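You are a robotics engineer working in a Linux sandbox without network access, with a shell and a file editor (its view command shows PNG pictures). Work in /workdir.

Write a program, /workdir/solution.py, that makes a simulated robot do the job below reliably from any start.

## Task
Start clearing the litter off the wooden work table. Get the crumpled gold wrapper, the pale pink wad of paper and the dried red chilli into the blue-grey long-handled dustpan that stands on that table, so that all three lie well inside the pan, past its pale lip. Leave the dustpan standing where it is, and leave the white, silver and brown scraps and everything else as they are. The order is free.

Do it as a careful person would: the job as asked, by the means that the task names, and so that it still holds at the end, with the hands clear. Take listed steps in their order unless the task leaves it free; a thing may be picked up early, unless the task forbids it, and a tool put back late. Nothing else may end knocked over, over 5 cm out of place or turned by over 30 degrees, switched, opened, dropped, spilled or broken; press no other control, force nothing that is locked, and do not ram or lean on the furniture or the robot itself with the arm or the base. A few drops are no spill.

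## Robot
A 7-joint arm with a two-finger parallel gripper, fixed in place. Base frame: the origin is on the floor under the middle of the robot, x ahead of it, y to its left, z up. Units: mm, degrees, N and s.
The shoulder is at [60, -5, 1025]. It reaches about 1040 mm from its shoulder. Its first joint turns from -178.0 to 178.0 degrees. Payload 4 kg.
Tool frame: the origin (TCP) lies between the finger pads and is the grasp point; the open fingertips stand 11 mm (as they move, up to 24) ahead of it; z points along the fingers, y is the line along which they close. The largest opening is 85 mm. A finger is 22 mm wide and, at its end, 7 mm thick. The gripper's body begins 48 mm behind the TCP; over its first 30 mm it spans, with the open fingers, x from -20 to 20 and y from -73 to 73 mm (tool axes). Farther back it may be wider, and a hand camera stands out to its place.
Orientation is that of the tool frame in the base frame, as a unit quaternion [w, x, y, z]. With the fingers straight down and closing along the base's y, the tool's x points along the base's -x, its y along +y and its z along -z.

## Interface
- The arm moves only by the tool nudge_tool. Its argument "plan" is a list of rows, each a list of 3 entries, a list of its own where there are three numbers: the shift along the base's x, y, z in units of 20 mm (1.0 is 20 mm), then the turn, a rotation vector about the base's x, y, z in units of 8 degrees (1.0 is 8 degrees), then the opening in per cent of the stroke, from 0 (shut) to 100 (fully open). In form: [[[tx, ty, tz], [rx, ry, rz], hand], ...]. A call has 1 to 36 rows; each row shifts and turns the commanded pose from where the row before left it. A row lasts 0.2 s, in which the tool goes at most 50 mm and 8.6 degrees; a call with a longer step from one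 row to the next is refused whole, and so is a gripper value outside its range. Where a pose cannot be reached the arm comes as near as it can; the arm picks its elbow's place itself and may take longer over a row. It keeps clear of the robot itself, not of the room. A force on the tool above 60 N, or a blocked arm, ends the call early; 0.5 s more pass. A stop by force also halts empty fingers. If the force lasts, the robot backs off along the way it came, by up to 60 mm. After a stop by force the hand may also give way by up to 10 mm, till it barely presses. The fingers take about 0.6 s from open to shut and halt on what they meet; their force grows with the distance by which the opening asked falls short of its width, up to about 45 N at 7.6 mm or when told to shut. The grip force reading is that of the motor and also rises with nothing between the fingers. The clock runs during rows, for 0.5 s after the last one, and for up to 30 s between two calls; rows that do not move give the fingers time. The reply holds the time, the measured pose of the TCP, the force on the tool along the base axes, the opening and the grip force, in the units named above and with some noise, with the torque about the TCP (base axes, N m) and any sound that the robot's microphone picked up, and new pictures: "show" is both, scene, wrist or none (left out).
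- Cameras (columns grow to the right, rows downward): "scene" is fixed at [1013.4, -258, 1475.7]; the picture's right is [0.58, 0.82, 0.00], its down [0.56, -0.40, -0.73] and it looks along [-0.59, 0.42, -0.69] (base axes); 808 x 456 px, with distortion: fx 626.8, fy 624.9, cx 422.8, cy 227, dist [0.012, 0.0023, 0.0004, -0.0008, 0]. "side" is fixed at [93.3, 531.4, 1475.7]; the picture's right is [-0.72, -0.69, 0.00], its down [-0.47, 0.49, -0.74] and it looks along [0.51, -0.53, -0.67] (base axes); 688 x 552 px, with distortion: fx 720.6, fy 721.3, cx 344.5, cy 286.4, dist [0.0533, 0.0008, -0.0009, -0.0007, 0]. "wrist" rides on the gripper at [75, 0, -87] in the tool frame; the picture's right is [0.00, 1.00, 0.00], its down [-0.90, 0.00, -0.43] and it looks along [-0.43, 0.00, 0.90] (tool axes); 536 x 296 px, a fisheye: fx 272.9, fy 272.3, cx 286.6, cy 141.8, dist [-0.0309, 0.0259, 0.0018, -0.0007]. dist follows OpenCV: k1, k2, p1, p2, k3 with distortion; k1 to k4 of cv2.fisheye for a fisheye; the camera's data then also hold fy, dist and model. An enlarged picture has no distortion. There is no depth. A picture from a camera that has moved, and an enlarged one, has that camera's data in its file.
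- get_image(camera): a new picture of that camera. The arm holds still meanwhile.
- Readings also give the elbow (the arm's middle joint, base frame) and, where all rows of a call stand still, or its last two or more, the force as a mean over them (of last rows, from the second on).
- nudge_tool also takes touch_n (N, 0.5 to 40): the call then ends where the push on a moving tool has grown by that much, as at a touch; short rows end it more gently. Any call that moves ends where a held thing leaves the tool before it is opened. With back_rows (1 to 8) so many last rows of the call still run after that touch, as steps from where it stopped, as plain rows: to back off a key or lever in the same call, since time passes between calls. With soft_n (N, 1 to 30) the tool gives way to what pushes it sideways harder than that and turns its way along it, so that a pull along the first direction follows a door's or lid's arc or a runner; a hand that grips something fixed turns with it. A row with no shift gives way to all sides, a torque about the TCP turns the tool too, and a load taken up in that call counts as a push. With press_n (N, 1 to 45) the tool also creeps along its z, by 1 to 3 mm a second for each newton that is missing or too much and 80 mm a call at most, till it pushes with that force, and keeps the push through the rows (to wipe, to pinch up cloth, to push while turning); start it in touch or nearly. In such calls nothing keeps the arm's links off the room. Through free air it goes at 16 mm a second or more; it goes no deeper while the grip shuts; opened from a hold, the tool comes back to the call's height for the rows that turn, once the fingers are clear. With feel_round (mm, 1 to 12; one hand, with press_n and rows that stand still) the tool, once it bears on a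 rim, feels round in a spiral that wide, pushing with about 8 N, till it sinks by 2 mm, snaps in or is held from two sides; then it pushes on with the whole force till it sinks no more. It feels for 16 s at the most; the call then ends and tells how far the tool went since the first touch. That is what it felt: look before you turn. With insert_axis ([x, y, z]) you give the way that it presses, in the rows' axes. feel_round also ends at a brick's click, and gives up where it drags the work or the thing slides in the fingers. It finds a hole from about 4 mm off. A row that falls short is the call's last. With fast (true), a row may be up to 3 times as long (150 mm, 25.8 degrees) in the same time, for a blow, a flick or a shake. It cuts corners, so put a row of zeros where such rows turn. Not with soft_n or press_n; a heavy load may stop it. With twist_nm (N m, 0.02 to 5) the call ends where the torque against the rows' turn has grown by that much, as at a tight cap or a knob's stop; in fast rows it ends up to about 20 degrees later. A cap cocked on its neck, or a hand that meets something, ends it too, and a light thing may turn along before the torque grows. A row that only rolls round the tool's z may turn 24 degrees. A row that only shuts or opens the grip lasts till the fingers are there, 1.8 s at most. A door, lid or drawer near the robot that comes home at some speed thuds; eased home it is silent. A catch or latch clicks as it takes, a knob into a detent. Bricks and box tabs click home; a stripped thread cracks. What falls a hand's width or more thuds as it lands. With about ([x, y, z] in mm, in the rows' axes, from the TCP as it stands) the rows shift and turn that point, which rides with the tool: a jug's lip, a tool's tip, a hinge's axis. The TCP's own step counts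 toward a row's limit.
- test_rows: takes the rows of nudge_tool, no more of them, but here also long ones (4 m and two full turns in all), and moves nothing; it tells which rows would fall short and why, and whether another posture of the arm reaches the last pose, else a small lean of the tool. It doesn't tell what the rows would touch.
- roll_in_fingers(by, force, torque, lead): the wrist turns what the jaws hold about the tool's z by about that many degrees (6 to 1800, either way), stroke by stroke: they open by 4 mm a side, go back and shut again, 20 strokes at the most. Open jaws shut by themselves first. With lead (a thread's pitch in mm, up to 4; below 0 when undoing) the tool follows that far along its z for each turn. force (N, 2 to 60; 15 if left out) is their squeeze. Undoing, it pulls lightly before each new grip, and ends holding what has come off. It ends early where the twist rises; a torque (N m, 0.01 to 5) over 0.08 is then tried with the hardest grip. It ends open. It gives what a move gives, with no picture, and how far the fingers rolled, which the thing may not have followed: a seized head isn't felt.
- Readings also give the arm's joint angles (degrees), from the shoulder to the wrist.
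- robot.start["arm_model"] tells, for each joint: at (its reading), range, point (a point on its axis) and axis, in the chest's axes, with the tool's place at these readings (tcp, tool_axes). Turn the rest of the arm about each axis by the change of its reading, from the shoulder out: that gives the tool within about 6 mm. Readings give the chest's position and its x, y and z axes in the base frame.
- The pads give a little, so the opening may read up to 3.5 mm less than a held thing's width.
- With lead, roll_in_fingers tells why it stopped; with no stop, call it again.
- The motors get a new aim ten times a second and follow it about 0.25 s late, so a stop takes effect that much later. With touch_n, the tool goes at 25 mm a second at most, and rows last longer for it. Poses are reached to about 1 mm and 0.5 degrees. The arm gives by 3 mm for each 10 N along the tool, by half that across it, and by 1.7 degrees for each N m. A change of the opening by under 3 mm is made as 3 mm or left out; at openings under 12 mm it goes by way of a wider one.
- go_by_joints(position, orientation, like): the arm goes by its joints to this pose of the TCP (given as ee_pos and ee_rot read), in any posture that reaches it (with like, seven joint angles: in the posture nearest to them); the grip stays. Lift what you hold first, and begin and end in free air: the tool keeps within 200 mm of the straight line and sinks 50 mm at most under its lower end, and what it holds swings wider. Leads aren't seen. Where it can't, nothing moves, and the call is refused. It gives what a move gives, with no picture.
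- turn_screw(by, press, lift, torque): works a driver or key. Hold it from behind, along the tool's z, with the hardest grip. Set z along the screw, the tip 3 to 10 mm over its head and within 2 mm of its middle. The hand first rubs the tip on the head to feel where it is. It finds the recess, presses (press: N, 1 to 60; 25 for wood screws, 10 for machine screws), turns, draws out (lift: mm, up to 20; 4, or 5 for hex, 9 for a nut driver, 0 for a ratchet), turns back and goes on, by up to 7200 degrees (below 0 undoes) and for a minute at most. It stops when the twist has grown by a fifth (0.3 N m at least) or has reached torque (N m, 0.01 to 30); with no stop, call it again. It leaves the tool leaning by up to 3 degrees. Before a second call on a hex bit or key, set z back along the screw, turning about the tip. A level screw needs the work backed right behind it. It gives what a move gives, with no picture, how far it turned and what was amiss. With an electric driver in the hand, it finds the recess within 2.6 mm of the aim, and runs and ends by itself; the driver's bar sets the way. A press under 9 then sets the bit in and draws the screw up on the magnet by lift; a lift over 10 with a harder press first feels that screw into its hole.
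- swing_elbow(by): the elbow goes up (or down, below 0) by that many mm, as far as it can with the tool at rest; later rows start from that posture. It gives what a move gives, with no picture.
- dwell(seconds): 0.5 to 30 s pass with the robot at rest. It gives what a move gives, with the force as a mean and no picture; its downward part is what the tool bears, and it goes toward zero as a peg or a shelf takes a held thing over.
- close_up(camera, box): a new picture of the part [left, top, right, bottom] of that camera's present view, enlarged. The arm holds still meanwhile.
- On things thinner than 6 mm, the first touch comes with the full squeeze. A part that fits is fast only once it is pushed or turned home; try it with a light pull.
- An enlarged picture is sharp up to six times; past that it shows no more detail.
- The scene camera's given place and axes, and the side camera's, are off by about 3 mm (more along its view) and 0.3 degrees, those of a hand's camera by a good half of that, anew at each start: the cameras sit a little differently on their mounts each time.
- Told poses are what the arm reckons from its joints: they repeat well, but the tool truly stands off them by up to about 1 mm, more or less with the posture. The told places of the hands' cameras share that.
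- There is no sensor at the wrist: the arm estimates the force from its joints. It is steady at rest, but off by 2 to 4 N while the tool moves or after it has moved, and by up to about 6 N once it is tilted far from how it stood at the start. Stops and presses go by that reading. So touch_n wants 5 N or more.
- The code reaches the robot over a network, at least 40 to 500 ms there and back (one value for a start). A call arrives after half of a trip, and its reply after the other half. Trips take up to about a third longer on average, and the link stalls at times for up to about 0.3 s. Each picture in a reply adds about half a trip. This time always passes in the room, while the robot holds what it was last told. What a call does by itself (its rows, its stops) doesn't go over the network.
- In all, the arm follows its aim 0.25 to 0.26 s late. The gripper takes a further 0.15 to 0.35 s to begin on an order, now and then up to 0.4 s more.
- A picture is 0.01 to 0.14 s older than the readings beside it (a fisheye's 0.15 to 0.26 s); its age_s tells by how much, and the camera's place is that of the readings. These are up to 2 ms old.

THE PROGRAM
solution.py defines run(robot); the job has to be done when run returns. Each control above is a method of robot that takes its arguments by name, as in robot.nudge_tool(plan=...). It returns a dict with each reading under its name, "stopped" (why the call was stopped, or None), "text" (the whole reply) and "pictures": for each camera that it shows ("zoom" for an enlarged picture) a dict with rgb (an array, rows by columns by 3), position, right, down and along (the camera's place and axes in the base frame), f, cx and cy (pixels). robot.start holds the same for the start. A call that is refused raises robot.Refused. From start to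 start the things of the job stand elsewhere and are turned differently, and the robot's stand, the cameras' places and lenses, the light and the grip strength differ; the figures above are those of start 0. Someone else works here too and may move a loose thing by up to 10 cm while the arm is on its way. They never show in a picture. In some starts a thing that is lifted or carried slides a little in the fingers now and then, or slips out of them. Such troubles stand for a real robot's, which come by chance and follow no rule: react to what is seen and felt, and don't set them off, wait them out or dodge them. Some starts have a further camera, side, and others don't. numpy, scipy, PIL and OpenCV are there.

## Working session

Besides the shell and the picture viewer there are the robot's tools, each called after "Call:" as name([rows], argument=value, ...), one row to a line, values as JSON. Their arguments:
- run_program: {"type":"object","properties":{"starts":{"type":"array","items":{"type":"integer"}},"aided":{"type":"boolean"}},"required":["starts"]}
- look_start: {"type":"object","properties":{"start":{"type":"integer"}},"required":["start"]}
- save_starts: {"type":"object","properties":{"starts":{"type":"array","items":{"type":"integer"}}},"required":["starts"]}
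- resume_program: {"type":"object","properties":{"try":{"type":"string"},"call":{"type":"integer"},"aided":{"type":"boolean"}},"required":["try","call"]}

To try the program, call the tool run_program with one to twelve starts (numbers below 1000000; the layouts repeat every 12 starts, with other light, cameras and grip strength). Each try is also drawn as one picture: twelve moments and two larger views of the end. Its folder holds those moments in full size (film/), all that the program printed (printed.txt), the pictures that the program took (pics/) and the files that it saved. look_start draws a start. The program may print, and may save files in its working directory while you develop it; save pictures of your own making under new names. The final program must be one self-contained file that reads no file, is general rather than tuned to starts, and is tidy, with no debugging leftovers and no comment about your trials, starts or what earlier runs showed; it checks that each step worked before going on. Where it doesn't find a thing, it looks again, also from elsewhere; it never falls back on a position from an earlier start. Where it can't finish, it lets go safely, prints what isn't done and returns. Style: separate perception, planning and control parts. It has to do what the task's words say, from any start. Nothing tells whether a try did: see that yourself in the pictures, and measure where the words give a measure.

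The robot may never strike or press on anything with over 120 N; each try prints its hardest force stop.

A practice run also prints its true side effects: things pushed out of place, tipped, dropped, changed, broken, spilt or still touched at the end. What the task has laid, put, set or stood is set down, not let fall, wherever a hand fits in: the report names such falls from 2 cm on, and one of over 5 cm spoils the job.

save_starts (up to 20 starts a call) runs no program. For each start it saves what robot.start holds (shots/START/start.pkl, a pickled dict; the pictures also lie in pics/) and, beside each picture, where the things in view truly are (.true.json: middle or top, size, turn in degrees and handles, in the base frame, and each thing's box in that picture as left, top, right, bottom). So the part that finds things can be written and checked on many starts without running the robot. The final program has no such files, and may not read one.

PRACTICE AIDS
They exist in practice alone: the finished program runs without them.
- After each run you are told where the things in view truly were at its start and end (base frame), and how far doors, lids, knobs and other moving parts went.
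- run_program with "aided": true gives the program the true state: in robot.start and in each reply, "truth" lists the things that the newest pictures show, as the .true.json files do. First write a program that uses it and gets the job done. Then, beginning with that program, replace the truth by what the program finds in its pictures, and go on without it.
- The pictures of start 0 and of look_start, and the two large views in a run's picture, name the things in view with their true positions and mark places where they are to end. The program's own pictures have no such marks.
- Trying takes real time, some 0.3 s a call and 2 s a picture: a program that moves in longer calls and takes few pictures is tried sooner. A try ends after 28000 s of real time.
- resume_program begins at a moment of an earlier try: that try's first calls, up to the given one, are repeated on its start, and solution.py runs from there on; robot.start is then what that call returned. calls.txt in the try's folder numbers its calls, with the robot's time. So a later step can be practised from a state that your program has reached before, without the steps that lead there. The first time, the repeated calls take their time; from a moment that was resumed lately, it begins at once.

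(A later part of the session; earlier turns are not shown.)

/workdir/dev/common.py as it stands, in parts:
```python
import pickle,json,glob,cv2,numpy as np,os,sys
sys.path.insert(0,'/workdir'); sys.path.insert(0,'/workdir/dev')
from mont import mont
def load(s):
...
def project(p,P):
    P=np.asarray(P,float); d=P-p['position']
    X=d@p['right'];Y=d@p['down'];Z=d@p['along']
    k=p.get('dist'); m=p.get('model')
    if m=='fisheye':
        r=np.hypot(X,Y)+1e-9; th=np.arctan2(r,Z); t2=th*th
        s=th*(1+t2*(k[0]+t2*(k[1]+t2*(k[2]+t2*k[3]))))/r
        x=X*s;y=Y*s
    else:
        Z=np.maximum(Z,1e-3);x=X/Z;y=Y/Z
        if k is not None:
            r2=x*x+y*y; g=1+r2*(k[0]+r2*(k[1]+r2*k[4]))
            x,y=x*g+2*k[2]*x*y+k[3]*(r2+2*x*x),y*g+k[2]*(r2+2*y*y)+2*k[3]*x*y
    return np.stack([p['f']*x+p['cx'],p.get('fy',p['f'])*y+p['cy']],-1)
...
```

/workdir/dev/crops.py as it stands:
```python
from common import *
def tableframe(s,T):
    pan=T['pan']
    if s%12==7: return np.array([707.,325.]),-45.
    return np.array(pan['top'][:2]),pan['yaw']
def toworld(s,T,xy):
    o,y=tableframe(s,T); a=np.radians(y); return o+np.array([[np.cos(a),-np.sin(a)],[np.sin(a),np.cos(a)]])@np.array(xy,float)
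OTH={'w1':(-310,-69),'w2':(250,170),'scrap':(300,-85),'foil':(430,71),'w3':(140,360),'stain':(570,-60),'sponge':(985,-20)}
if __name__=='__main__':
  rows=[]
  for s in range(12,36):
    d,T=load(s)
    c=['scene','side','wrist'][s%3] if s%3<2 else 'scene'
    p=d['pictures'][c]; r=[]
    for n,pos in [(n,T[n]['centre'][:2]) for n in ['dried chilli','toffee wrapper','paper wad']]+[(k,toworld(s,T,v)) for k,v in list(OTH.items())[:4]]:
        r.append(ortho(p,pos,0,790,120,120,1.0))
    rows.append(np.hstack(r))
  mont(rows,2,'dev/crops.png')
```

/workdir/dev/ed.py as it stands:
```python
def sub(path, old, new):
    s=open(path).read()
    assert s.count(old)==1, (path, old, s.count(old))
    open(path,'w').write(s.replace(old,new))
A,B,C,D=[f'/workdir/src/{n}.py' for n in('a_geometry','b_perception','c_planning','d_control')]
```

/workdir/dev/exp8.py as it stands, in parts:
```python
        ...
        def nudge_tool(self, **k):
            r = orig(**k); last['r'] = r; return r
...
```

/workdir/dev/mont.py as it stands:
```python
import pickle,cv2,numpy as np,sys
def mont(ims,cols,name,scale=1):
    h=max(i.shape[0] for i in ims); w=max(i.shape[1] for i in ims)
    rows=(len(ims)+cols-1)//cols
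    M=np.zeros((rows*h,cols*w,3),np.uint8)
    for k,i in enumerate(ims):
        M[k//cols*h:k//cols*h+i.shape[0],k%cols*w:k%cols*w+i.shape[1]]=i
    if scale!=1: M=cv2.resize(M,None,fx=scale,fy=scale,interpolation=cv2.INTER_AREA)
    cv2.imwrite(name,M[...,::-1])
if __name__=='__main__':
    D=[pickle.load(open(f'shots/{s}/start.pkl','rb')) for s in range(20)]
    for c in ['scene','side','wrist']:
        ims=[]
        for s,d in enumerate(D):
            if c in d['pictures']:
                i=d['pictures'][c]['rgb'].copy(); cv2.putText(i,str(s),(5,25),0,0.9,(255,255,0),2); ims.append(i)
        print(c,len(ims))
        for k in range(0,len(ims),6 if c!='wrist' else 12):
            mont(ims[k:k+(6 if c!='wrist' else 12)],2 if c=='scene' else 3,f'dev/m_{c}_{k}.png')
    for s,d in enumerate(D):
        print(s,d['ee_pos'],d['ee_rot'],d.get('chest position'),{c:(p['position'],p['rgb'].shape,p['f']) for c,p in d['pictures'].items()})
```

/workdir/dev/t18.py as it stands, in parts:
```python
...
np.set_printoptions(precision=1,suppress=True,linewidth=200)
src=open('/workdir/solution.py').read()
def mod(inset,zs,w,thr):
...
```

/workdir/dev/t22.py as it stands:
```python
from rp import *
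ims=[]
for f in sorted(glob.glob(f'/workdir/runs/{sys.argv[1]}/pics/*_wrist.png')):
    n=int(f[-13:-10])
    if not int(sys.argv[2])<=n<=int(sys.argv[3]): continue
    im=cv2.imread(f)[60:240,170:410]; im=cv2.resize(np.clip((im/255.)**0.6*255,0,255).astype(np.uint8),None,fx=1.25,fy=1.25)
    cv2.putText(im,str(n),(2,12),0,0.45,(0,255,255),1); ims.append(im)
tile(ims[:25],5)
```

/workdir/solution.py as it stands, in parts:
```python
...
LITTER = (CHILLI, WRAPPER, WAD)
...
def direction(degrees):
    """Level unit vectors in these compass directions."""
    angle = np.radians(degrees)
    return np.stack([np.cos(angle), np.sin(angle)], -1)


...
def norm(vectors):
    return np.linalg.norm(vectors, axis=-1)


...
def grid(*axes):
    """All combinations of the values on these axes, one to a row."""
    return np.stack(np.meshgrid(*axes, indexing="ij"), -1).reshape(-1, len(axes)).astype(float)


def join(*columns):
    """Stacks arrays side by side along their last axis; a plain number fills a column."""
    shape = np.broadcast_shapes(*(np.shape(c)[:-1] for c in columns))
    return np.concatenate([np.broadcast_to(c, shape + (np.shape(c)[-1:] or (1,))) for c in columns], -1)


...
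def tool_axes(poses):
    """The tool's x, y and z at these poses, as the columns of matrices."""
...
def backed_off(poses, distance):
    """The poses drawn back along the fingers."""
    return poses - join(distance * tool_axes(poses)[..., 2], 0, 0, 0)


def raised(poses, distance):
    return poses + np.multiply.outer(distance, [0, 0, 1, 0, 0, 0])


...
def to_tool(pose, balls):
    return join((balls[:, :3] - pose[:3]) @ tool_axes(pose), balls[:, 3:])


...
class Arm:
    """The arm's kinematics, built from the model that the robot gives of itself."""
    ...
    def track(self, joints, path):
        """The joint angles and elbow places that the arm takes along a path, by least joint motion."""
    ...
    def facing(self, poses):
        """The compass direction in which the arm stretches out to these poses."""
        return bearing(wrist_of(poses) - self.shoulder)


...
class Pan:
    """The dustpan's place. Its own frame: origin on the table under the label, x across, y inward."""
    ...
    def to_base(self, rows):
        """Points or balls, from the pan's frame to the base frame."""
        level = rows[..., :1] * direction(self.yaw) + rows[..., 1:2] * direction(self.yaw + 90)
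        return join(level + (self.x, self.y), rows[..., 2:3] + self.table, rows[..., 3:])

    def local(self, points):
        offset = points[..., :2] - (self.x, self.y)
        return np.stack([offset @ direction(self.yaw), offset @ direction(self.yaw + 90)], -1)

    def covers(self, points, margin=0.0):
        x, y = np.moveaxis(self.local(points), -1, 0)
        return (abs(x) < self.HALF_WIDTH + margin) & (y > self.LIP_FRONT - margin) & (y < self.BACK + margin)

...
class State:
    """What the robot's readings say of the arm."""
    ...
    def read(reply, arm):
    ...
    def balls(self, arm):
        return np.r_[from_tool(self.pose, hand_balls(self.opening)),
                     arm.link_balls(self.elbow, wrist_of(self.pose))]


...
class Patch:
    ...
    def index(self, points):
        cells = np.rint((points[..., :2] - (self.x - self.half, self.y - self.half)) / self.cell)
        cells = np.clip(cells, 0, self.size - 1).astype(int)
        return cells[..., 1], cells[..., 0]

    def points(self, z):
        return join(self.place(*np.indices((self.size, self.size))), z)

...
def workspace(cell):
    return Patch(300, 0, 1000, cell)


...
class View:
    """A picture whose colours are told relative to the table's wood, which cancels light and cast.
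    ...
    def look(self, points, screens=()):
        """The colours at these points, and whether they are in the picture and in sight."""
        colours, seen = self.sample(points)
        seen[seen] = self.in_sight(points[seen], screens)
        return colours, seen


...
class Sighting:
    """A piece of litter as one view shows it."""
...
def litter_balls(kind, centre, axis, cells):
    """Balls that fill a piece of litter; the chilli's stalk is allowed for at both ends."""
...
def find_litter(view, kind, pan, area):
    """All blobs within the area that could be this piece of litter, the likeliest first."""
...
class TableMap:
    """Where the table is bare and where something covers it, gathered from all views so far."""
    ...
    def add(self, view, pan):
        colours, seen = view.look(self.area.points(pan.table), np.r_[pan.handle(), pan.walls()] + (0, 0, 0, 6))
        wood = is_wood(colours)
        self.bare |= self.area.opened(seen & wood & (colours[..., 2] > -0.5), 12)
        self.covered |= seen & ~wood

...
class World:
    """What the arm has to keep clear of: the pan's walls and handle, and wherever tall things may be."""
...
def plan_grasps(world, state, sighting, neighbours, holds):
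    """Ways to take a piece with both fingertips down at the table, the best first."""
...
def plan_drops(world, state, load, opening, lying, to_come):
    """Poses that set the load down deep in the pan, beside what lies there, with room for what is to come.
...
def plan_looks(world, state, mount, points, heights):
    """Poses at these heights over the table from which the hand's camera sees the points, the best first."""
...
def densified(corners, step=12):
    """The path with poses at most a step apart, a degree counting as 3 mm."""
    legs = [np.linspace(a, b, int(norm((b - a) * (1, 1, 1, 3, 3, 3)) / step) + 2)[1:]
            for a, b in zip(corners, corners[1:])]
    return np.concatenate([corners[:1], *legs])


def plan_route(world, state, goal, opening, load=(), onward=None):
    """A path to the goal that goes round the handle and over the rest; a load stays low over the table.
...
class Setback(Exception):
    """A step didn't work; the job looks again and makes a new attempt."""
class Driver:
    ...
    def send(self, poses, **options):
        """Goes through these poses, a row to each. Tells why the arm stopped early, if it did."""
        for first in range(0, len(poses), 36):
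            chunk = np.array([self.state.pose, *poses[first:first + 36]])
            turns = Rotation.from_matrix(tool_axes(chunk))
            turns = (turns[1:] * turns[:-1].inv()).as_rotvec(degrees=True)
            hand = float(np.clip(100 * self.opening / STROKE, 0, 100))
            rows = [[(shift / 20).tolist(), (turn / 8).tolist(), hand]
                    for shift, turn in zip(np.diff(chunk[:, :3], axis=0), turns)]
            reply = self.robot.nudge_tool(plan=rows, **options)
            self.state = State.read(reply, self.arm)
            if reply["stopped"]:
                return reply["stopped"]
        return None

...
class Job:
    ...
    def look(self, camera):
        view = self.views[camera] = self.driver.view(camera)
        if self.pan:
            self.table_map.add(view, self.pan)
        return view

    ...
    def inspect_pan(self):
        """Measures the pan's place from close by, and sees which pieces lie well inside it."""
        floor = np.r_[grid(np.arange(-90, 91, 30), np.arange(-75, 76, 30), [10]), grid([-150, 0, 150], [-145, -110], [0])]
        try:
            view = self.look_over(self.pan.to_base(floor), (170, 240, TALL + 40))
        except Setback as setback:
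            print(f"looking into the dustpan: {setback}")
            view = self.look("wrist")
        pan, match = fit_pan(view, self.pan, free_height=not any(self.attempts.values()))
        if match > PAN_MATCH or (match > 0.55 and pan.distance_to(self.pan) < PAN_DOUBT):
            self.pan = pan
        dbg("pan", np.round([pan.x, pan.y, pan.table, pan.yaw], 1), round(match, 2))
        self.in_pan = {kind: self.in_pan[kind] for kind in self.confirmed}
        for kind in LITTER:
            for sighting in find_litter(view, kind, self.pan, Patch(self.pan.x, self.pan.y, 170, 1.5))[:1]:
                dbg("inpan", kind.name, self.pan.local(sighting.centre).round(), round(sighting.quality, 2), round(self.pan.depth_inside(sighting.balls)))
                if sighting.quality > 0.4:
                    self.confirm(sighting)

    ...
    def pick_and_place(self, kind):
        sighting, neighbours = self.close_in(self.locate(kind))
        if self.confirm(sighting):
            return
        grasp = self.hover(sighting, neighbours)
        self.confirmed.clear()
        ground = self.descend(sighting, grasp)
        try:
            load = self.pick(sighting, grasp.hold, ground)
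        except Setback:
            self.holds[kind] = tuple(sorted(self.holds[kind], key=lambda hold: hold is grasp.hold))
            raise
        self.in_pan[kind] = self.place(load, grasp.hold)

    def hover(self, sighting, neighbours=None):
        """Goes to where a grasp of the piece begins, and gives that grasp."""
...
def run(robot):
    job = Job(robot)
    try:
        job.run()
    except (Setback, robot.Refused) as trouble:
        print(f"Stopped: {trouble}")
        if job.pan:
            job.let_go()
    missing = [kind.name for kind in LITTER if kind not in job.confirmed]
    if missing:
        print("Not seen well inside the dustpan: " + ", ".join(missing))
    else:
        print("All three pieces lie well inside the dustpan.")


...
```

```bash
cd /workdir; grep -n "look" runs/026_start114/dbg.txt | cut -c1-120; cd dev; cat > t_rand.py <<'E'
import sys,time,os; sys.path.insert(0,'/workdir/dev')
from common import *
from crops import toworld
import solution as S, pickle
from multiprocessing import Pool
np.set_printoptions(precision=0,suppress=True,linewidth=200)
N={S.CHILLI:'dried chilli',S.WRAPPER:'toffee wrapper',S.WAD:'paper wad'}
def one(s):
    rng=np.random.default_rng(s)
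    d,T=load(s); arm=S.Arm(d); st=S.State.read(d,arm); pan=S.Pan(*T['pan']['top'][:2],780,T['pan']['yaw'])
    V={c:S.View(d['pictures'][c],st.balls(arm)) for c in ['scene','side','wrist']}
    m=S.TableMap()
    for v in V.values(): m.add(v,pan)
    w=S.World(arm,pan,m); out=[]
    wr,axes=d['pictures']['wrist'],S.tool_axes(st.pose)
    mount=dict(wr,position=(wr['position']-st.pose[:3])@axes,**{n:wr[n]@axes for n in('right','down','along')})
    if st.joints[1]<0:
        f=float(arm.facing(st.pose)); p=np.r_[st.pose[:3],f,0,0]
        j,e=arm.track(np.array([f,20,0,90,0,70,0.]),np.array([p]*5)); st=S.State(p,j[-1],e[-1],85,0)
    def go(st,goals,opening,load=(),back=0):
        for i,g in enumerate(goals):
            path=S.plan_route(w,st,S.backed_off(g,back),opening,load,g)
            if path is not None:
                full=S.densified(np.r_[path,[g]]); j,e=arm.track(st.joints,full)
                return i,S.State(g,j[-1],e[-1],opening,0),path
        return None,st,None
    def up(st,p):
        j,e=arm.track(st.joints,S.densified(np.array([st.pose,p]))); return S.State(p,j[-1],e[-1],st.opening,0)
    floor=np.r_[S.grid(np.arange(-90,91,30),np.arange(-75,76,30),[10]),S.grid([-150,0,150],[-145,-110],[0])]
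    _,st0,_=go(st,S.plan_looks(w,st,mount,pan.to_base(floor),(170,240,370)),85)
    SG={}
    for k in S.LITTER:
        F=[f for v in V.values() for f in S.find_litter(v,k,pan,S.workspace(2.5)) if S.norm(f.centre[:2]-T[N[k]]['centre'][:2])<40]
        SG[k]=max(F,key=lambda f:f.quality)
    P=m.area.points(0)[...,:2]
    ok=(w.within_table>15)&~pan.covers(P,22)&(S.norm(P-arm.shoulder[:2])<860)&(w.to_tall>-60)
    P=P[ok]; st=st0
    for n in range(int(sys.argv[2])):
        k=S.LITTER[n%3]; sg=SG[k]; c=P[rng.integers(len(P))]; a=rng.uniform(0,360)
        R=np.stack([S.direction(a),S.direction(a+90)])
        cells=(sg.cells-sg.centre[:2])@R+c; cen=np.r_[c,sg.centre[2]]
        sg=S.Sighting(k,cen,sg.axis+a,cells,S.litter_balls(k,cen,sg.axis+a,cells),1)
        if pan.covers(sg.cells,2).any(): continue
        G=S.plan_grasps(w,st,sg,None,k.holds); i,s1,_=go(st,[g.pose for g in G],G[0].opening if G else 85,back=S.HOVER)
        rec=dict(s=s,k=k.name,loc=pan.local(c),r=S.norm(c-arm.shoulder[:2]),tall=w.to_tall[w.area.index(c)])
        if i is None: out.append(dict(rec,res='nograsp' if not G else 'noroute')); continue
        g=G[i]; ld=S.to_tool(g.pose,sg.balls); s1=up(S.replace(s1,opening=g.hold.width),S.raised(g.pose,S.CARRY_HEIGHT))
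        D=S.plan_drops(w,s1,ld,g.hold.free_width,np.zeros((0,4)),1); i,s2,path=go(s1,D,g.hold.width,ld,S.APPROACH)
        if i is None: out.append(dict(rec,res='nodrop' if not len(D) else 'nocarry')); continue
        st=up(s2,S.backed_off(s2.pose,S.APPROACH))
        out.append(dict(rec,res='ok' if g.cost<25 else 'costly',cost=g.cost,maxz=path[:,2].max()-780))
    return out
if __name__=='__main__':
    R=sum(Pool(2).map(one,eval(sys.argv[1])),[]); pickle.dump(R,open('/tmp/rand.pkl','wb'))
    from collections import Counter
    print(Counter(r['res'] for r in R), 'high carries',sum(r.get('maxz',0)>110 for r in R))
    for r in R:
        if r['res']!='ok': print(r['s'],r['k'][:5],r['res'],r['loc'],'r%.0f tall%.0f'%(r['r'],r['tall']),'c%.0f'%r.get('cost',0))
E
timeout 570 python3 t_rand.py "range(12)" 30
```

```text
5:look dried red chilli [311.1 128.2 791.3] 160 0.99 shift 5.5 op 43 cost 2.7
7:look dried red chilli [311.  128.3 791.3] 160 1.0 shift 0.2 op 43 cost 1.3
17:look gold wrapper [235.7 233.  792.3] -153 1.0 shift 4.9 op 85 cost 7.5
19:look gold wrapper [235.6 232.6 792.3] -152 1.0 shift 0.4 op 85 cost 6.0
29:look pink wad [ 665.4 -145.3  793.5] 51 0.34 shift 4.8 op 58 cost 3.0
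31:look pink wad [ 664.6 -145.3  793.5] 51 0.79 shift 0.8 op 61 cost 3.5
Counter({'ok': 304, 'costly': 34, 'nograsp': 19}) high carries 38
0 gold  costly [165.  38.] r757 tall137 c246
0 gold  costly [-241.   98.] r738 tall-54 c301
1 gold  costly [ 594. -284.] r826 tall76 c31
1 dried costly [-202.   45.] r736 tall-11 c52
1 pink  costly [159. -54.] r695 tall207 c28
2 gold  nograsp [-344.   51.] r758 tall-40 c0
2 gold  costly [-301.   58.] r756 tall-33 c84
2 pink  nograsp [-202.  129.] r817 tall-53 c0
2 gold  costly [215.  16.] r806 tall144 c28
3 gold  costly [ 400. -175.] r804 tall190 c26
3 dried nograsp [-375.   50.] r678 tall-53 c0
3 pink  costly [-310.   60.] r681 tall-35 c95
3 pink  nograsp [-340.   75.] r699 tall-55 c0
3 gold  costly [ 520. -335.] r840 tall65 c27
4 gold  nograsp [-181.  116.] r753 tall-32 c0
4 pink  nograsp [-167.  165.] r803 tall-21 c0
4 pink  costly [-192.   49.] r686 tall11 c50
4 dried nograsp [-195.  102.] r739 tall-40 c0
4 gold  costly [307.  59.] r848 tall-14 c72
4 gold  costly [-234.   84.] r724 tall-38 c93
4 dried costly [ 593. -269.] r854 tall245 c39
5 gold  nograsp [-392.   23.] r712 tall-60 c0
5 gold  nograsp [ 95. 186.] r853 tall-32 c0
6 gold  costly [268.  42.] r812 tall35 c29
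6 dried costly [268.  91.] r854 tall-16 c61
6 gold  nograsp [ 35. 176.] r840 tall-21 c0
6 gold  costly [-319.   28.] r679 tall-10 c34
7 dried costly [246. -88.] r774 tall-50 c225
7 gold  costly [252. -50.] r735 tall-20 c55
7 pink  costly [-471.  402.] r831 tall-33 c127
8 gold  costly [435. -19.] r836 tall121 c27
8 pink  costly [219.  69.] r788 tall25 c26
8 gold  costly [283.  91.] r836 tall7 c47
8 gold  nograsp [ 11. 200.] r849 tall-46 c0
8 dried nograsp [-205.  119.] r761 tall-56 c0
8 gold  costly [-202.   -5.] r637 tall35 c35
8 dried nograsp [-216.   73.] r716 tall-40 c0
8 pink  costly [-354.  -23.] r656 tall-35 c70
9 gold  costly [-166.   16.] r655 tall43 c42
9 pink  costly [173.  66.] r765 tall91 c49
9 gold  costly [-293.  -33.] r627 tall29 c32
9 pink  nograsp [ 18. 186.] r836 tall-32 c0
9 dried costly [-343.  -26.] r649 tall-20 c35
9 gold  costly [ 552. -164.] r828 tall-5 c50
9 gold  costly [ 537. -157.] r820 tall5 c51
10 dried nograsp [ 98. 169.] r852 tall-14 c0
10 gold  costly [-308.    3.] r653 tall16 c34
10 gold  costly [-259.   52.] r694 tall-21 c66
11 dried nograsp [-139.  180.] r818 tall-25 c0
11 gold  costly [215.  59.] r799 tall112 c33
11 gold  nograsp [-170.  155.] r792 tall-21 c0
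11 gold  nograsp [-223.   88.] r726 tall-54 c0
11 pink  nograsp [-361.   -8.] r656 tall-50 c0
```

```bash
cd /workdir/dev; cat t19.py; ls ../runs/026_start114/pics | grep wrist.png | tr '\n' ' '; python3 t22.py 026_start114 60 120
```

```text
from rp import *
np.set_printoptions(precision=2,suppress=True,linewidth=200)
# usage: t19.py kind run n,n,n
kind={'wad':S.WAD,'wrap':S.WRAPPER,'chilli':S.CHILLI}[sys.argv[1]]
pan=S.Pan(*eval(sys.argv[4])) if len(sys.argv)>4 else S.Pan(5000,5000,780,0); ims=[]
orig=S.colour_likeness; log=[]
def cl(kind,inside,around,in_pan):
    r=orig(kind,inside,around,in_pan)
    if len(around)>=10:
        c=np.median(inside,0); log.append((r,f"n{len(inside)} like{r:.2f} col{c} around{np.median(around,0)} contrast{np.median(S.hue_distance(around,c))/S.hue_distance(np.array(kind.hue),S.GREY_HUE if in_pan else S.WOOD_HUE):.2f} ground{np.mean(S.is_wood(around)|S.is_grey(around)):.2f} off{S.off_pink(c):.3f} light,dark{np.percentile(inside[:,2],[85,30])}"))
    return r
S.colour_likeness=cl
for n in sys.argv[3].split(','):
    f=f'/workdir/runs/{sys.argv[2]}/pics/{int(n):03d}_wrist.png'
    v=wrist_view(f,70); c=v.tcp+v.R[:,2]*85; log.clear()
    F=S.find_litter(v,kind,pan,S.Patch(*c[:2],70,1.2))
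    print(n,[(x.centre.round(),round(x.quality,2)) for x in F],*[l[1] for l in log],sep='\n   ')
    area=S.Patch(*c[:2],60,0.5); pts=area.points(780+kind.height/2); cc,rr,_=S.project(v.camera,pts)
    rgb=cv2.remap(v.camera['rgb'],np.float32(cc),np.float32(rr),cv2.INTER_CUBIC)[...,::-1]
    print('   raw centre',rgb[110:130,110:130].reshape(-1,3).mean(0)[::-1])
    rgb=np.clip((rgb/255.)**0.55*255,0,255).astype(np.uint8).copy()
    col,seen=v.sample(pts); m=S.has_colour_of(kind,col)
    ims+=[rgb,*false_colour(col),cv2.cvtColor(np.uint8(m*255),cv2.COLOR_GRAY2BGR)]
tile(ims,5)
000_wrist.png 003_wrist.png 006_wrist.png 009_wrist.png 025_wrist.png 029_wrist.png 039_wrist.png 041_wrist.png 057_wrist.png 061_wrist.png 071_wrist.png 073_wrist.png 095_wrist.png 099_wrist.png 107_wrist.png 
```

View /tmp/a.png

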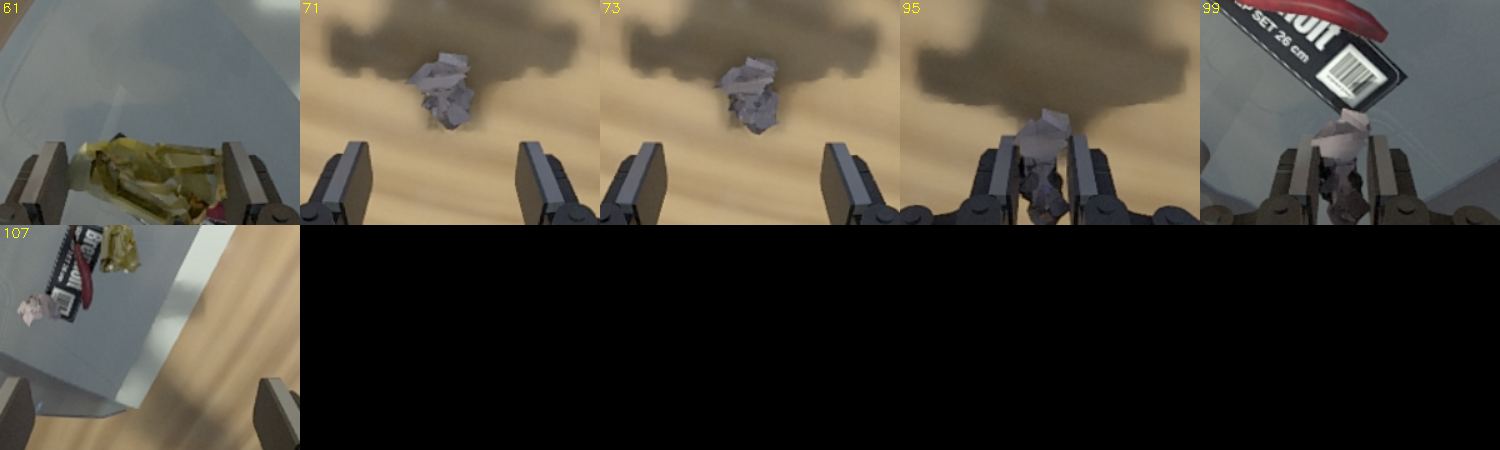

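```bash
cd /workdir; cat > /tmp/e.py <<'E'
import sys; sys.path.insert(0,'/workdir/dev')
from ed import *
sub(D,'''        view = self.look("wrist")
        found = find_litter(view, kind, self.pan, area)
        if not found:''','''        view = self.look("wrist")
        found = [one for one in find_litter(view, kind, self.pan, area)
                 if one.quality > 0.5 or norm(one.centre - sighting.centre) < 30]
        if not found:''')
sub(D,'''            reply = self.robot.nudge_tool(plan=rows, **options)
''','''            try:
                reply = self.robot.nudge_tool(plan=rows, **options)
            except self.robot.Refused as refusal:
                raise Setback(f"the move was refused: {refusal}") from refusal
''')
sub(D,'''    except (Setback, robot.Refused) as trouble:
''','''    except Exception as trouble:    # whatever ends the job early, the hand lets go first
''')
E
python3 /tmp/e.py; cat > dev/final.py <<'E'
import re
s=''.join(open(f'/workdir/src/{n}.py').read() for n in('a_geometry','b_perception','c_planning','d_control'))
s=''.join(l for l in s.splitlines(True) if not re.match(r'\s*dbg\(',l) and '# DBG' not in l)
old='''        grasp = self.hover(sighting, neighbours)
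        view = self.look("wrist")'''
assert s.count(old)==1
s=s.replace(old,old.replace('grasp = ',''))
open('/workdir/solution.py','w').write(s.rstrip()+'\n')
E
python3 dev/final.py; python3 -m pyflakes solution.py 2>&1 | head; awk 'length>120{print FILENAME":"FNR": "length}' solution.py; grep -n -i "dbg\|open(" solution.py; wc -l solution.py; sed -n '/^# Control/,$p' solution.py
```

```text
python3.13: No module named pyflakes
solution.py:470: 123
solution.py:637: 121
solution.py:982: 122
solution.py:1243: 122
1463 solution.py
# Control
# ======================================================================================

TOUCH = 7           # N; the push that counts as a touch
SHUT_STEP = 4       # the fingers shut by this much at a time
EMPTY = 4           # shut fingers that are closer than this hold nothing
WELL_INSIDE = 3     # a piece counts as in the pan when all of it lies this far within the floor
PAN_DOUBT = 35      # two cameras may differ by this much on where the pan stands
ATTEMPTS = 7        # for each piece


class Setback(Exception):
    """A step didn't work; the job looks again and makes a new attempt."""


class Driver:
    """Moves the arm and takes the pictures."""

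    def __init__(self, robot):
        self.robot = robot
        self.arm = Arm(robot.start)
        self.state = State.read(robot.start, self.arm)
        self.opening = self.state.opening
        self.fixed_cameras = [name for name in robot.start["pictures"] if name != "wrist"]
        wrist, axes = robot.start["pictures"]["wrist"], tool_axes(self.state.pose)
        self.mount = dict(wrist, position=(wrist["position"] - self.state.pose[:3]) @ axes,
                          **{name: wrist[name] @ axes for name in ("right", "down", "along")})

    def view(self, camera, reply=None):
        reply = reply or self.robot.get_image(camera=camera)
        return View(reply["pictures"][camera], self.state.balls(self.arm))

    def send(self, poses, **options):
        """Goes through these poses, a row to each. Tells why the arm stopped early, if it did."""
        for first in range(0, len(poses), 36):
            chunk = np.array([self.state.pose, *poses[first:first + 36]])
            turns = Rotation.from_matrix(tool_axes(chunk))
            turns = (turns[1:] * turns[:-1].inv()).as_rotvec(degrees=True)
            hand = float(np.clip(100 * self.opening / STROKE, 0, 100))
            rows = [[(shift / 20).tolist(), (turn / 8).tolist(), hand]
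                    for shift, turn in zip(np.diff(chunk[:, :3], axis=0), turns)]
            try:
                reply = self.robot.nudge_tool(plan=rows, **options)
            except self.robot.Refused as refusal:
                raise Setback(f"the move was refused: {refusal}") from refusal
            self.state = State.read(reply, self.arm)
            if reply["stopped"]:
                return reply["stopped"]
        return None

    def follow(self, path, step=30, opening=None):
        """Follows a path with a gentle start and stop, at up to so many mm to a row."""
        self.opening = self.opening if opening is None else opening
        path = np.array([self.state.pose, *path])
        change = np.diff(path, axis=0)
        rows = np.maximum(norm(change[:, :3]) / step, (abs(change[:, 3]) + norm(change[:, 4:])) / 7.0)
        stations = np.r_[0, np.cumsum(rows + 1e-9)]
        count = int(np.ceil(stations[-1])) + 2
        speeds = np.minimum(1, (np.minimum(np.arange(count), np.arange(count)[::-1]) + 1) / 3)
        wanted = np.cumsum(speeds) / speeds.sum() * stations[-1]
        poses = np.stack([np.interp(wanted, stations, column) for column in path.T], -1)
        stopped = self.send([*poses, poses[-1]])
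        if stopped or norm(self.state.pose[:3] - path[-1, :3]) > 8:
            raise Setback(f"the arm didn't get there: {stopped or 'it fell short'}")

    def feel_for(self, pose, beyond):
        """Goes on along the fingers to the pose and beyond, slowly at the end. Tells whether it touched."""
        distance = norm(pose[:3] - self.state.pose[:3])
        backs = np.r_[np.arange(distance - 5, 9, -5), np.arange(min(8, distance), -beyond, -1.6)]
        return self.send([backed_off(pose, back) for back in backs], touch_n=TOUCH) is not None

    def grip(self, opening):
        self.opening = opening
        self.send([self.state.pose] * 2)

    def shut(self, hold, ground=-np.inf):
        """Shuts the fingers till they squeeze, with their tips above the ground. Tells whether they hold a thing.

        They go step by step: under the full squeeze at once, a crumpled thing may shoot out.
        """
        for _ in range(30):
            if self.opening == 0 or (self.holding and self.state.opening > self.opening + hold.squeeze):
                break
            tips = closing_fingertips(self.state.opening, min(hold.width, self.state.opening - SHUT_STEP))
            rise = ground + 0.8 - lowest(from_tool(self.state.pose, tips))
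            if rise > 0.8:
                self.ease_back(rise)
            opening = max(self.opening, self.state.opening - hold.squeeze) - SHUT_STEP
            self.grip(opening if opening > 12 else 0)
        return self.holding

    def release(self, opening):
        """Opens the fingers without pressing them on the ground, and draws them back."""
        shut, opened = (lowest(from_tool(self.state.pose, fingertips(w))) for w in (self.state.opening, opening))
        self.ease_back(excess(shut - opened) + 1)
        self.grip(opening)
        self.back_off(APPROACH)

    def ease_back(self, distance):
        """Draws back a little, whether or not a thing stays between the fingers."""
        self.send([backed_off(self.state.pose, share * distance) for share in (0.5, 1, 1)])

    def back_off(self, distance):
        self.follow([backed_off(self.state.pose, distance)], step=18)

    @property
    def holding(self):
        return self.state.opening > max(self.opening + 1, EMPTY) and self.state.grip_force > 8

    def unfold(self):
        """Turns the shoulder the right way round, where the arm stands with it bent over backwards."""
        for rise, inward in ((20, 0), (60, 60), (0, 100)):
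            if self.state.joints[1] > 0 and abs(self.state.joints[2]) < 100:
                return
            facing = float(self.arm.facing(self.state.pose))
            twist = float(np.clip(self.state.joints[6], -60, 60))
            pose = np.r_[self.state.pose[:3] + join(-inward * direction(facing), rise), facing + twist, 0, 0]
            x, y, z, w = Rotation.from_matrix(tool_axes(pose)).as_quat()
            try:
                reply = self.robot.go_by_joints(position=pose[:3].tolist(), orientation=[w, x, y, z],
                                                like=[facing, 20, 0, 90, 0, 70, twist])
            except self.robot.Refused:
                continue
            self.state = State.read(reply, self.arm)


class Job:
    """Finds each piece, takes it, sets it down in the pan, and checks the pan at the end."""

    def __init__(self, robot):
        self.driver = Driver(robot)
        self.arm = self.driver.arm
        self.views = {name: self.driver.view(name, robot.start) for name in robot.start["pictures"]}
        self.table_map = TableMap()
        self.pan = None
        self.in_pan = {}        # the balls of each piece that lies well inside it
        self.confirmed = set()  # the pieces that were seen there since the hand last took hold of anything
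        self.doubted = []       # kinds and places at which a close look showed nothing
        self.attempts = dict.fromkeys(LITTER, 0)
        self.holds = {kind: kind.holds for kind in LITTER}
        self.table_doubt = 14   # a touch farther than this above the table is a touch on something else

    @property
    def world(self):
        return World(self.arm, self.pan, self.table_map)

    def run(self):
        self.find_pan()
        self.driver.unfold()
        self.inspect_pan()
        while self.next_piece():
            for kind in iter(self.next_piece, None):
                self.attempts[kind] += 1
                try:
                    self.pick_and_place(kind)
                except Setback as setback:
                    print(f"{kind.name}: {setback}")
                    self.let_go()
            self.inspect_pan()

    def next_piece(self):
        """The pieces take turns at two attempts, so that one that has slipped is looked for at once."""
        left = [kind for kind in LITTER if kind not in self.in_pan and self.attempts[kind] < ATTEMPTS]
        return min(left, key=lambda kind: self.attempts[kind] // 2, default=None)

    # ----- looking -----

    def look(self, camera):
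        view = self.views[camera] = self.driver.view(camera)
        if self.pan:
            self.table_map.add(view, self.pan)
        return view

    def find_pan(self):
        """Finds the pan and the table's height, looking from other places if need be."""
        start = self.driver.state.pose
        facing = self.arm.facing(start)
        for swing, twist in ((None, None), (0, 90), (-35, 0), (35, -90), (70, 0), (-70, 0)):
            if swing is not None:
                self.driver.unfold()
                place = self.arm.shoulder[:2] + 360 * direction(facing + swing)
                self.driver.follow([np.r_[place, start[2] + 40, facing + swing + twist, 0, 0]])
                for camera in self.views:
                    self.look(camera)
            self.pan = find_pan([self.views[name] for name in (*self.driver.fixed_cameras, "wrist")])
            if self.pan:
                for view in self.views.values():
                    self.table_map.add(view, self.pan)
                return
        raise Setback("the dustpan wasn't found")

    def look_over(self, points, heights):
        """Takes a picture of these points with the hand's camera."""
        world = self.world
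        self.travel(world, plan_looks(world, self.driver.state, self.driver.mount, points, heights), STROKE)
        return self.look("wrist")

    def look_round(self, place, reach, heights):
        return self.look_over(place + grid([-reach, 0, reach], [-reach, 0, reach], [0]), heights)

    def inspect_pan(self):
        """Measures the pan's place from close by, and sees which pieces lie well inside it."""
        floor = np.r_[grid(np.arange(-90, 91, 30), np.arange(-75, 76, 30), [10]), grid([-150, 0, 150], [-145, -110], [0])]
        try:
            view = self.look_over(self.pan.to_base(floor), (170, 240, TALL + 40))
        except Setback as setback:
            print(f"looking into the dustpan: {setback}")
            view = self.look("wrist")
        pan, match = fit_pan(view, self.pan, free_height=not any(self.attempts.values()))
        if match > PAN_MATCH or (match > 0.55 and pan.distance_to(self.pan) < PAN_DOUBT):
            self.pan = pan
        self.in_pan = {kind: self.in_pan[kind] for kind in self.confirmed}
        for kind in LITTER:
            for sighting in find_litter(view, kind, self.pan, Patch(self.pan.x, self.pan.y, 170, 1.5))[:1]:
                if sighting.quality > 0.4:
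                    self.confirm(sighting)

    def confirm(self, sighting):
        """Notes a piece that the hand's camera shows well inside the pan. Tells whether it does."""
        inside = self.pan.depth_inside(sighting.balls) > WELL_INSIDE
        if inside:
            self.in_pan[sighting.kind] = sighting.balls
            self.confirmed.add(sighting.kind)
        return inside

    def track_pan(self):
        """Checks with a fixed camera that the pan still stands where it did. Tells whether it has moved."""
        for camera in self.driver.fixed_cameras:
            view = self.look(camera)
            pan, match = fit_pan(view, self.pan)
            if match > 0.65 and pan.distance_to(self.pan) < PAN_DOUBT:
                return False
            pan = find_pan([view], self.pan.table) if match else None
            if pan and pan.distance_to(self.pan) > PAN_DOUBT:
                self.in_pan = {kind: pan.to_base(join(self.pan.local(balls), balls[:, 2:] - (self.pan.table, 0)))
                               for kind, balls in self.in_pan.items()}
                self.pan = pan
                return True
        return False

    def candidates(self, kind, views):
        """Sightings on the table and within reach, as pairs of merit and sighting, the best first."""
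        world = self.world
        found = [sighting for view in views for sighting in find_litter(view, kind, self.pan, workspace(2.5))
                 if world.within_table[world.area.index(sighting.centre)] > -30
                 and norm(sighting.centre - self.arm.shoulder) < 960]

        def merit(sighting):
            support = sum(other.quality for other in found if norm(other.centre - sighting.centre) < 30)
            doubts = sum(k is kind and norm(place - sighting.centre) < 30 for k, place in self.doubted)
            doubts += world.to_tall[world.area.index(sighting.centre)] < 0
            return (0.7 * sighting.quality + 0.3 * support) * 0.5 ** doubts

        return sorted(((merit(sighting), sighting) for sighting in found), key=lambda pair: -pair[0])

    def locate(self, kind):
        """Finds a piece with the cameras as they stand, else by going over the table high up."""
        self.track_pan()
        found = self.candidates(kind, [self.views[name] for name in self.driver.fixed_cameras[:1]])
        if found and found[0][0] > 0.7:
            return found[0][1]
        found = self.candidates(kind, [self.look(name) for name in self.views])
        for place in search_places(self.world, self.driver.state):
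            if found and found[0][0] > 0.45:
                break
            try:
                self.look_round(place, 130, [TALL + 40])
            except Setback:
                continue
            views = [self.views["wrist"], *(self.look(name) for name in self.driver.fixed_cameras)]
            found = sorted(found + self.candidates(kind, views), key=lambda pair: -pair[0])
        if not found or found[0][0] < 0.2:
            self.attempts[kind] += 3
            raise Setback("it is nowhere to be seen")
        return found[0][1]

    # ----- moving -----

    def travel(self, world, goals, opening, load=(), back=0):
        """Goes to the first of these poses that has a safe route, stopping so far back. Gives its index."""
        for i, goal in enumerate(goals):
            path = plan_route(world, self.driver.state, backed_off(goal, back), opening, load, goal)
            if path is not None:
                if len(load):
                    self.driver.follow(path, step=20)
                else:
                    self.driver.follow(path, opening=opening)
                return i
        raise Setback("there is no safe way there")

    def pick_and_place(self, kind):
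        sighting, neighbours = self.close_in(self.locate(kind))
        if self.confirm(sighting):
            return
        grasp = self.hover(sighting, neighbours)
        self.confirmed.clear()
        ground = self.descend(sighting, grasp)
        try:
            load = self.pick(sighting, grasp.hold, ground)
        except Setback:
            self.holds[kind] = tuple(sorted(self.holds[kind], key=lambda hold: hold is grasp.hold))
            raise
        self.in_pan[kind] = self.place(load, grasp.hold)

    def hover(self, sighting, neighbours=None):
        """Goes to where a grasp of the piece begins, and gives that grasp."""
        world, kind = self.world, sighting.kind
        grasps = plan_grasps(world, self.driver.state, sighting, neighbours, self.holds[kind])
        if not grasps:
            self.doubted.append((kind, sighting.centre))
            self.look_round(sighting.centre, 130, [TALL + 40])
            raise Setback("there is no room for the hand")
        opening = max(grasp.opening for grasp in grasps)
        return grasps[self.travel(world, [grasp.pose for grasp in grasps], opening, back=HOVER)]

    def look_closely(self, sighting, neighbours):
        """Looks at a piece from where its grasp begins, else from farther off, out of the hand's shadow."""
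        kind, area = sighting.kind, Patch(*sighting.centre[:2], 180, 1.2)
        self.hover(sighting, neighbours)
        view = self.look("wrist")
        found = [one for one in find_litter(view, kind, self.pan, area)
                 if one.quality > 0.5 or norm(one.centre - sighting.centre) < 30]
        if not found:
            view = self.look_round(sighting.centre, 60, (150, 220))
            found = find_litter(view, kind, self.pan, area)
        if not found:
            self.doubted.append((kind, sighting.centre))
            raise Setback("it isn't where it was seen")
        return found[0], find_neighbours(view, found[0], self.pan)

    def close_in(self, sighting):
        """Looks at a piece from close by until two looks agree. Gives it and what lies round it."""
        neighbours, centres = None, []
        for _ in range(5):
            sighting, neighbours = self.look_closely(sighting, neighbours)
            if centres and norm(sighting.centre - centres[-1]) < 9:
                return sighting, neighbours
            centres.append(sighting.centre)
        # A piece that stands on end shows another outline from each side, and its foot lies amid them.
        middle = np.mean(centres[1:], 0)
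        if norm(centres[1:] - middle).max() > 30:
            raise Setback("the looks at it don't agree")
        return sighting.moved_to(middle), None

    def descend(self, sighting, grasp):
        """Feels for the ground beside the piece with the open fingers, and gives its height."""
        driver = self.driver
        if abs(driver.opening - grasp.opening) > 3:
            driver.grip(grasp.opening)
        touched = driver.feel_for(grasp.pose, 22)
        felt = lowest(from_tool(driver.state.pose, fingertips(driver.state.opening)))
        if not touched or felt > self.pan.ground(sighting.centre) + self.table_doubt:
            self.table_doubt += 2
            raise Setback("the fingers didn't come down on the table beside it")
        return felt

    def pick(self, sighting, hold, ground):
        """Shuts the fingers just above the ground and lifts the piece. Gives it as a load in the tool frame."""
        driver = self.driver
        held = driver.shut(hold, ground)
        if not held or driver.state.opening < hold.width / 2:
            raise Setback("the fingers have only a corner of it" if held else "the fingers shut on nothing")
        higher = ground - self.pan.ground(sighting.centre)
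        self.pan = replace(self.pan, table=self.pan.table + higher)
        self.table_doubt = 5
        load = to_tool(driver.state.pose, sighting.balls + (0, 0, higher, 0))
        driver.follow([raised(driver.state.pose, CARRY_HEIGHT)], step=12)
        if not driver.shut(hold):
            raise Setback("it slipped out of the fingers")
        return load

    def place(self, load, hold):
        """Carries the load into the pan, lowers it till it touches and lets go. Gives where it lies."""
        driver = self.driver
        self.track_pan()
        in_the_way = []
        for too_high in (8, 14, 20):
            if not driver.shut(hold):
                raise Setback("it slipped out of the fingers")
            world, width = self.world, driver.state.opening
            opening = float(np.clip(width + 15, hold.free_width, STROKE))
            lying = np.concatenate([np.zeros((0, 4)), *self.in_pan.values(), *in_the_way])
            drops = plan_drops(world, driver.state, load, opening, lying, len(LITTER) - len(self.in_pan) - 1)
            drop = drops[self.travel(world, drops, width, load, back=APPROACH)]
            if self.track_pan() or not driver.shut(hold):
                continue
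            driver.feel_for(drop, 10)
            if driver.holding and driver.state.pose[2] < drop[2] + too_high:
                balls = from_tool(driver.state.pose, load)
                driver.release(opening)
                return balls
            in_the_way.append(from_tool(drop, load))
            driver.back_off(norm(backed_off(drop, APPROACH)[:3] - driver.state.pose[:3]))
        raise Setback("it couldn't be set down in the pan")

    def let_go(self):
        """Sets down whatever the hand holds, right where it is, and lifts the hand off the table."""
        driver = self.driver
        try:
            height = lowest(from_tool(driver.state.pose, fingertips(driver.state.opening))) - self.pan.table
            if driver.holding:
                driver.feel_for(backed_off(driver.state.pose, -height), 10)
                driver.release(min(driver.state.opening + 35, STROKE))
            elif height < CARRY_HEIGHT:
                driver.grip(max(driver.opening, 30))
                driver.back_off(CARRY_HEIGHT + 15 - height)
        except Setback as setback:
            print(f"while letting go: {setback}")


def run(robot):
    job = Job(robot)
    try:
        job.run()
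    except Exception as trouble:    # whatever ends the job early, the hand lets go first
        print(f"Stopped: {trouble}")
        if job.pan:
            job.let_go()
    missing = [kind.name for kind in LITTER if kind not in job.confirmed]
    if missing:
        print("Not seen well inside the dustpan: " + ", ".join(missing))
    else:
        print("All three pieces lie well inside the dustpan.")
```

```bash
cd /workdir && wc -l solution.py src/*.py && awk 'length>120 {print FILENAME": "FNR": "length}' solution.py src/*.py
```

```text
  1463 solution.py
   316 src/a_geometry.py
   406 src/b_perception.py
   317 src/c_planning.py
   437 src/d_control.py
     6 src/e_dbg.py
  2945 total
solution.py: 470: 123
solution.py: 637: 121
solution.py: 982: 122
solution.py: 1243: 122
src/b_perception.py: 154: 123
src/b_perception.py: 321: 121
src/c_planning.py: 260: 122
src/d_control.py: 205: 122
src/d_control.py: 218: 154
src/d_control.py: 235: 139
src/d_control.py: 240: 142
src/d_control.py: 337: 224
src/d_control.py: 371: 198
src/d_control.py: 401: 133
```

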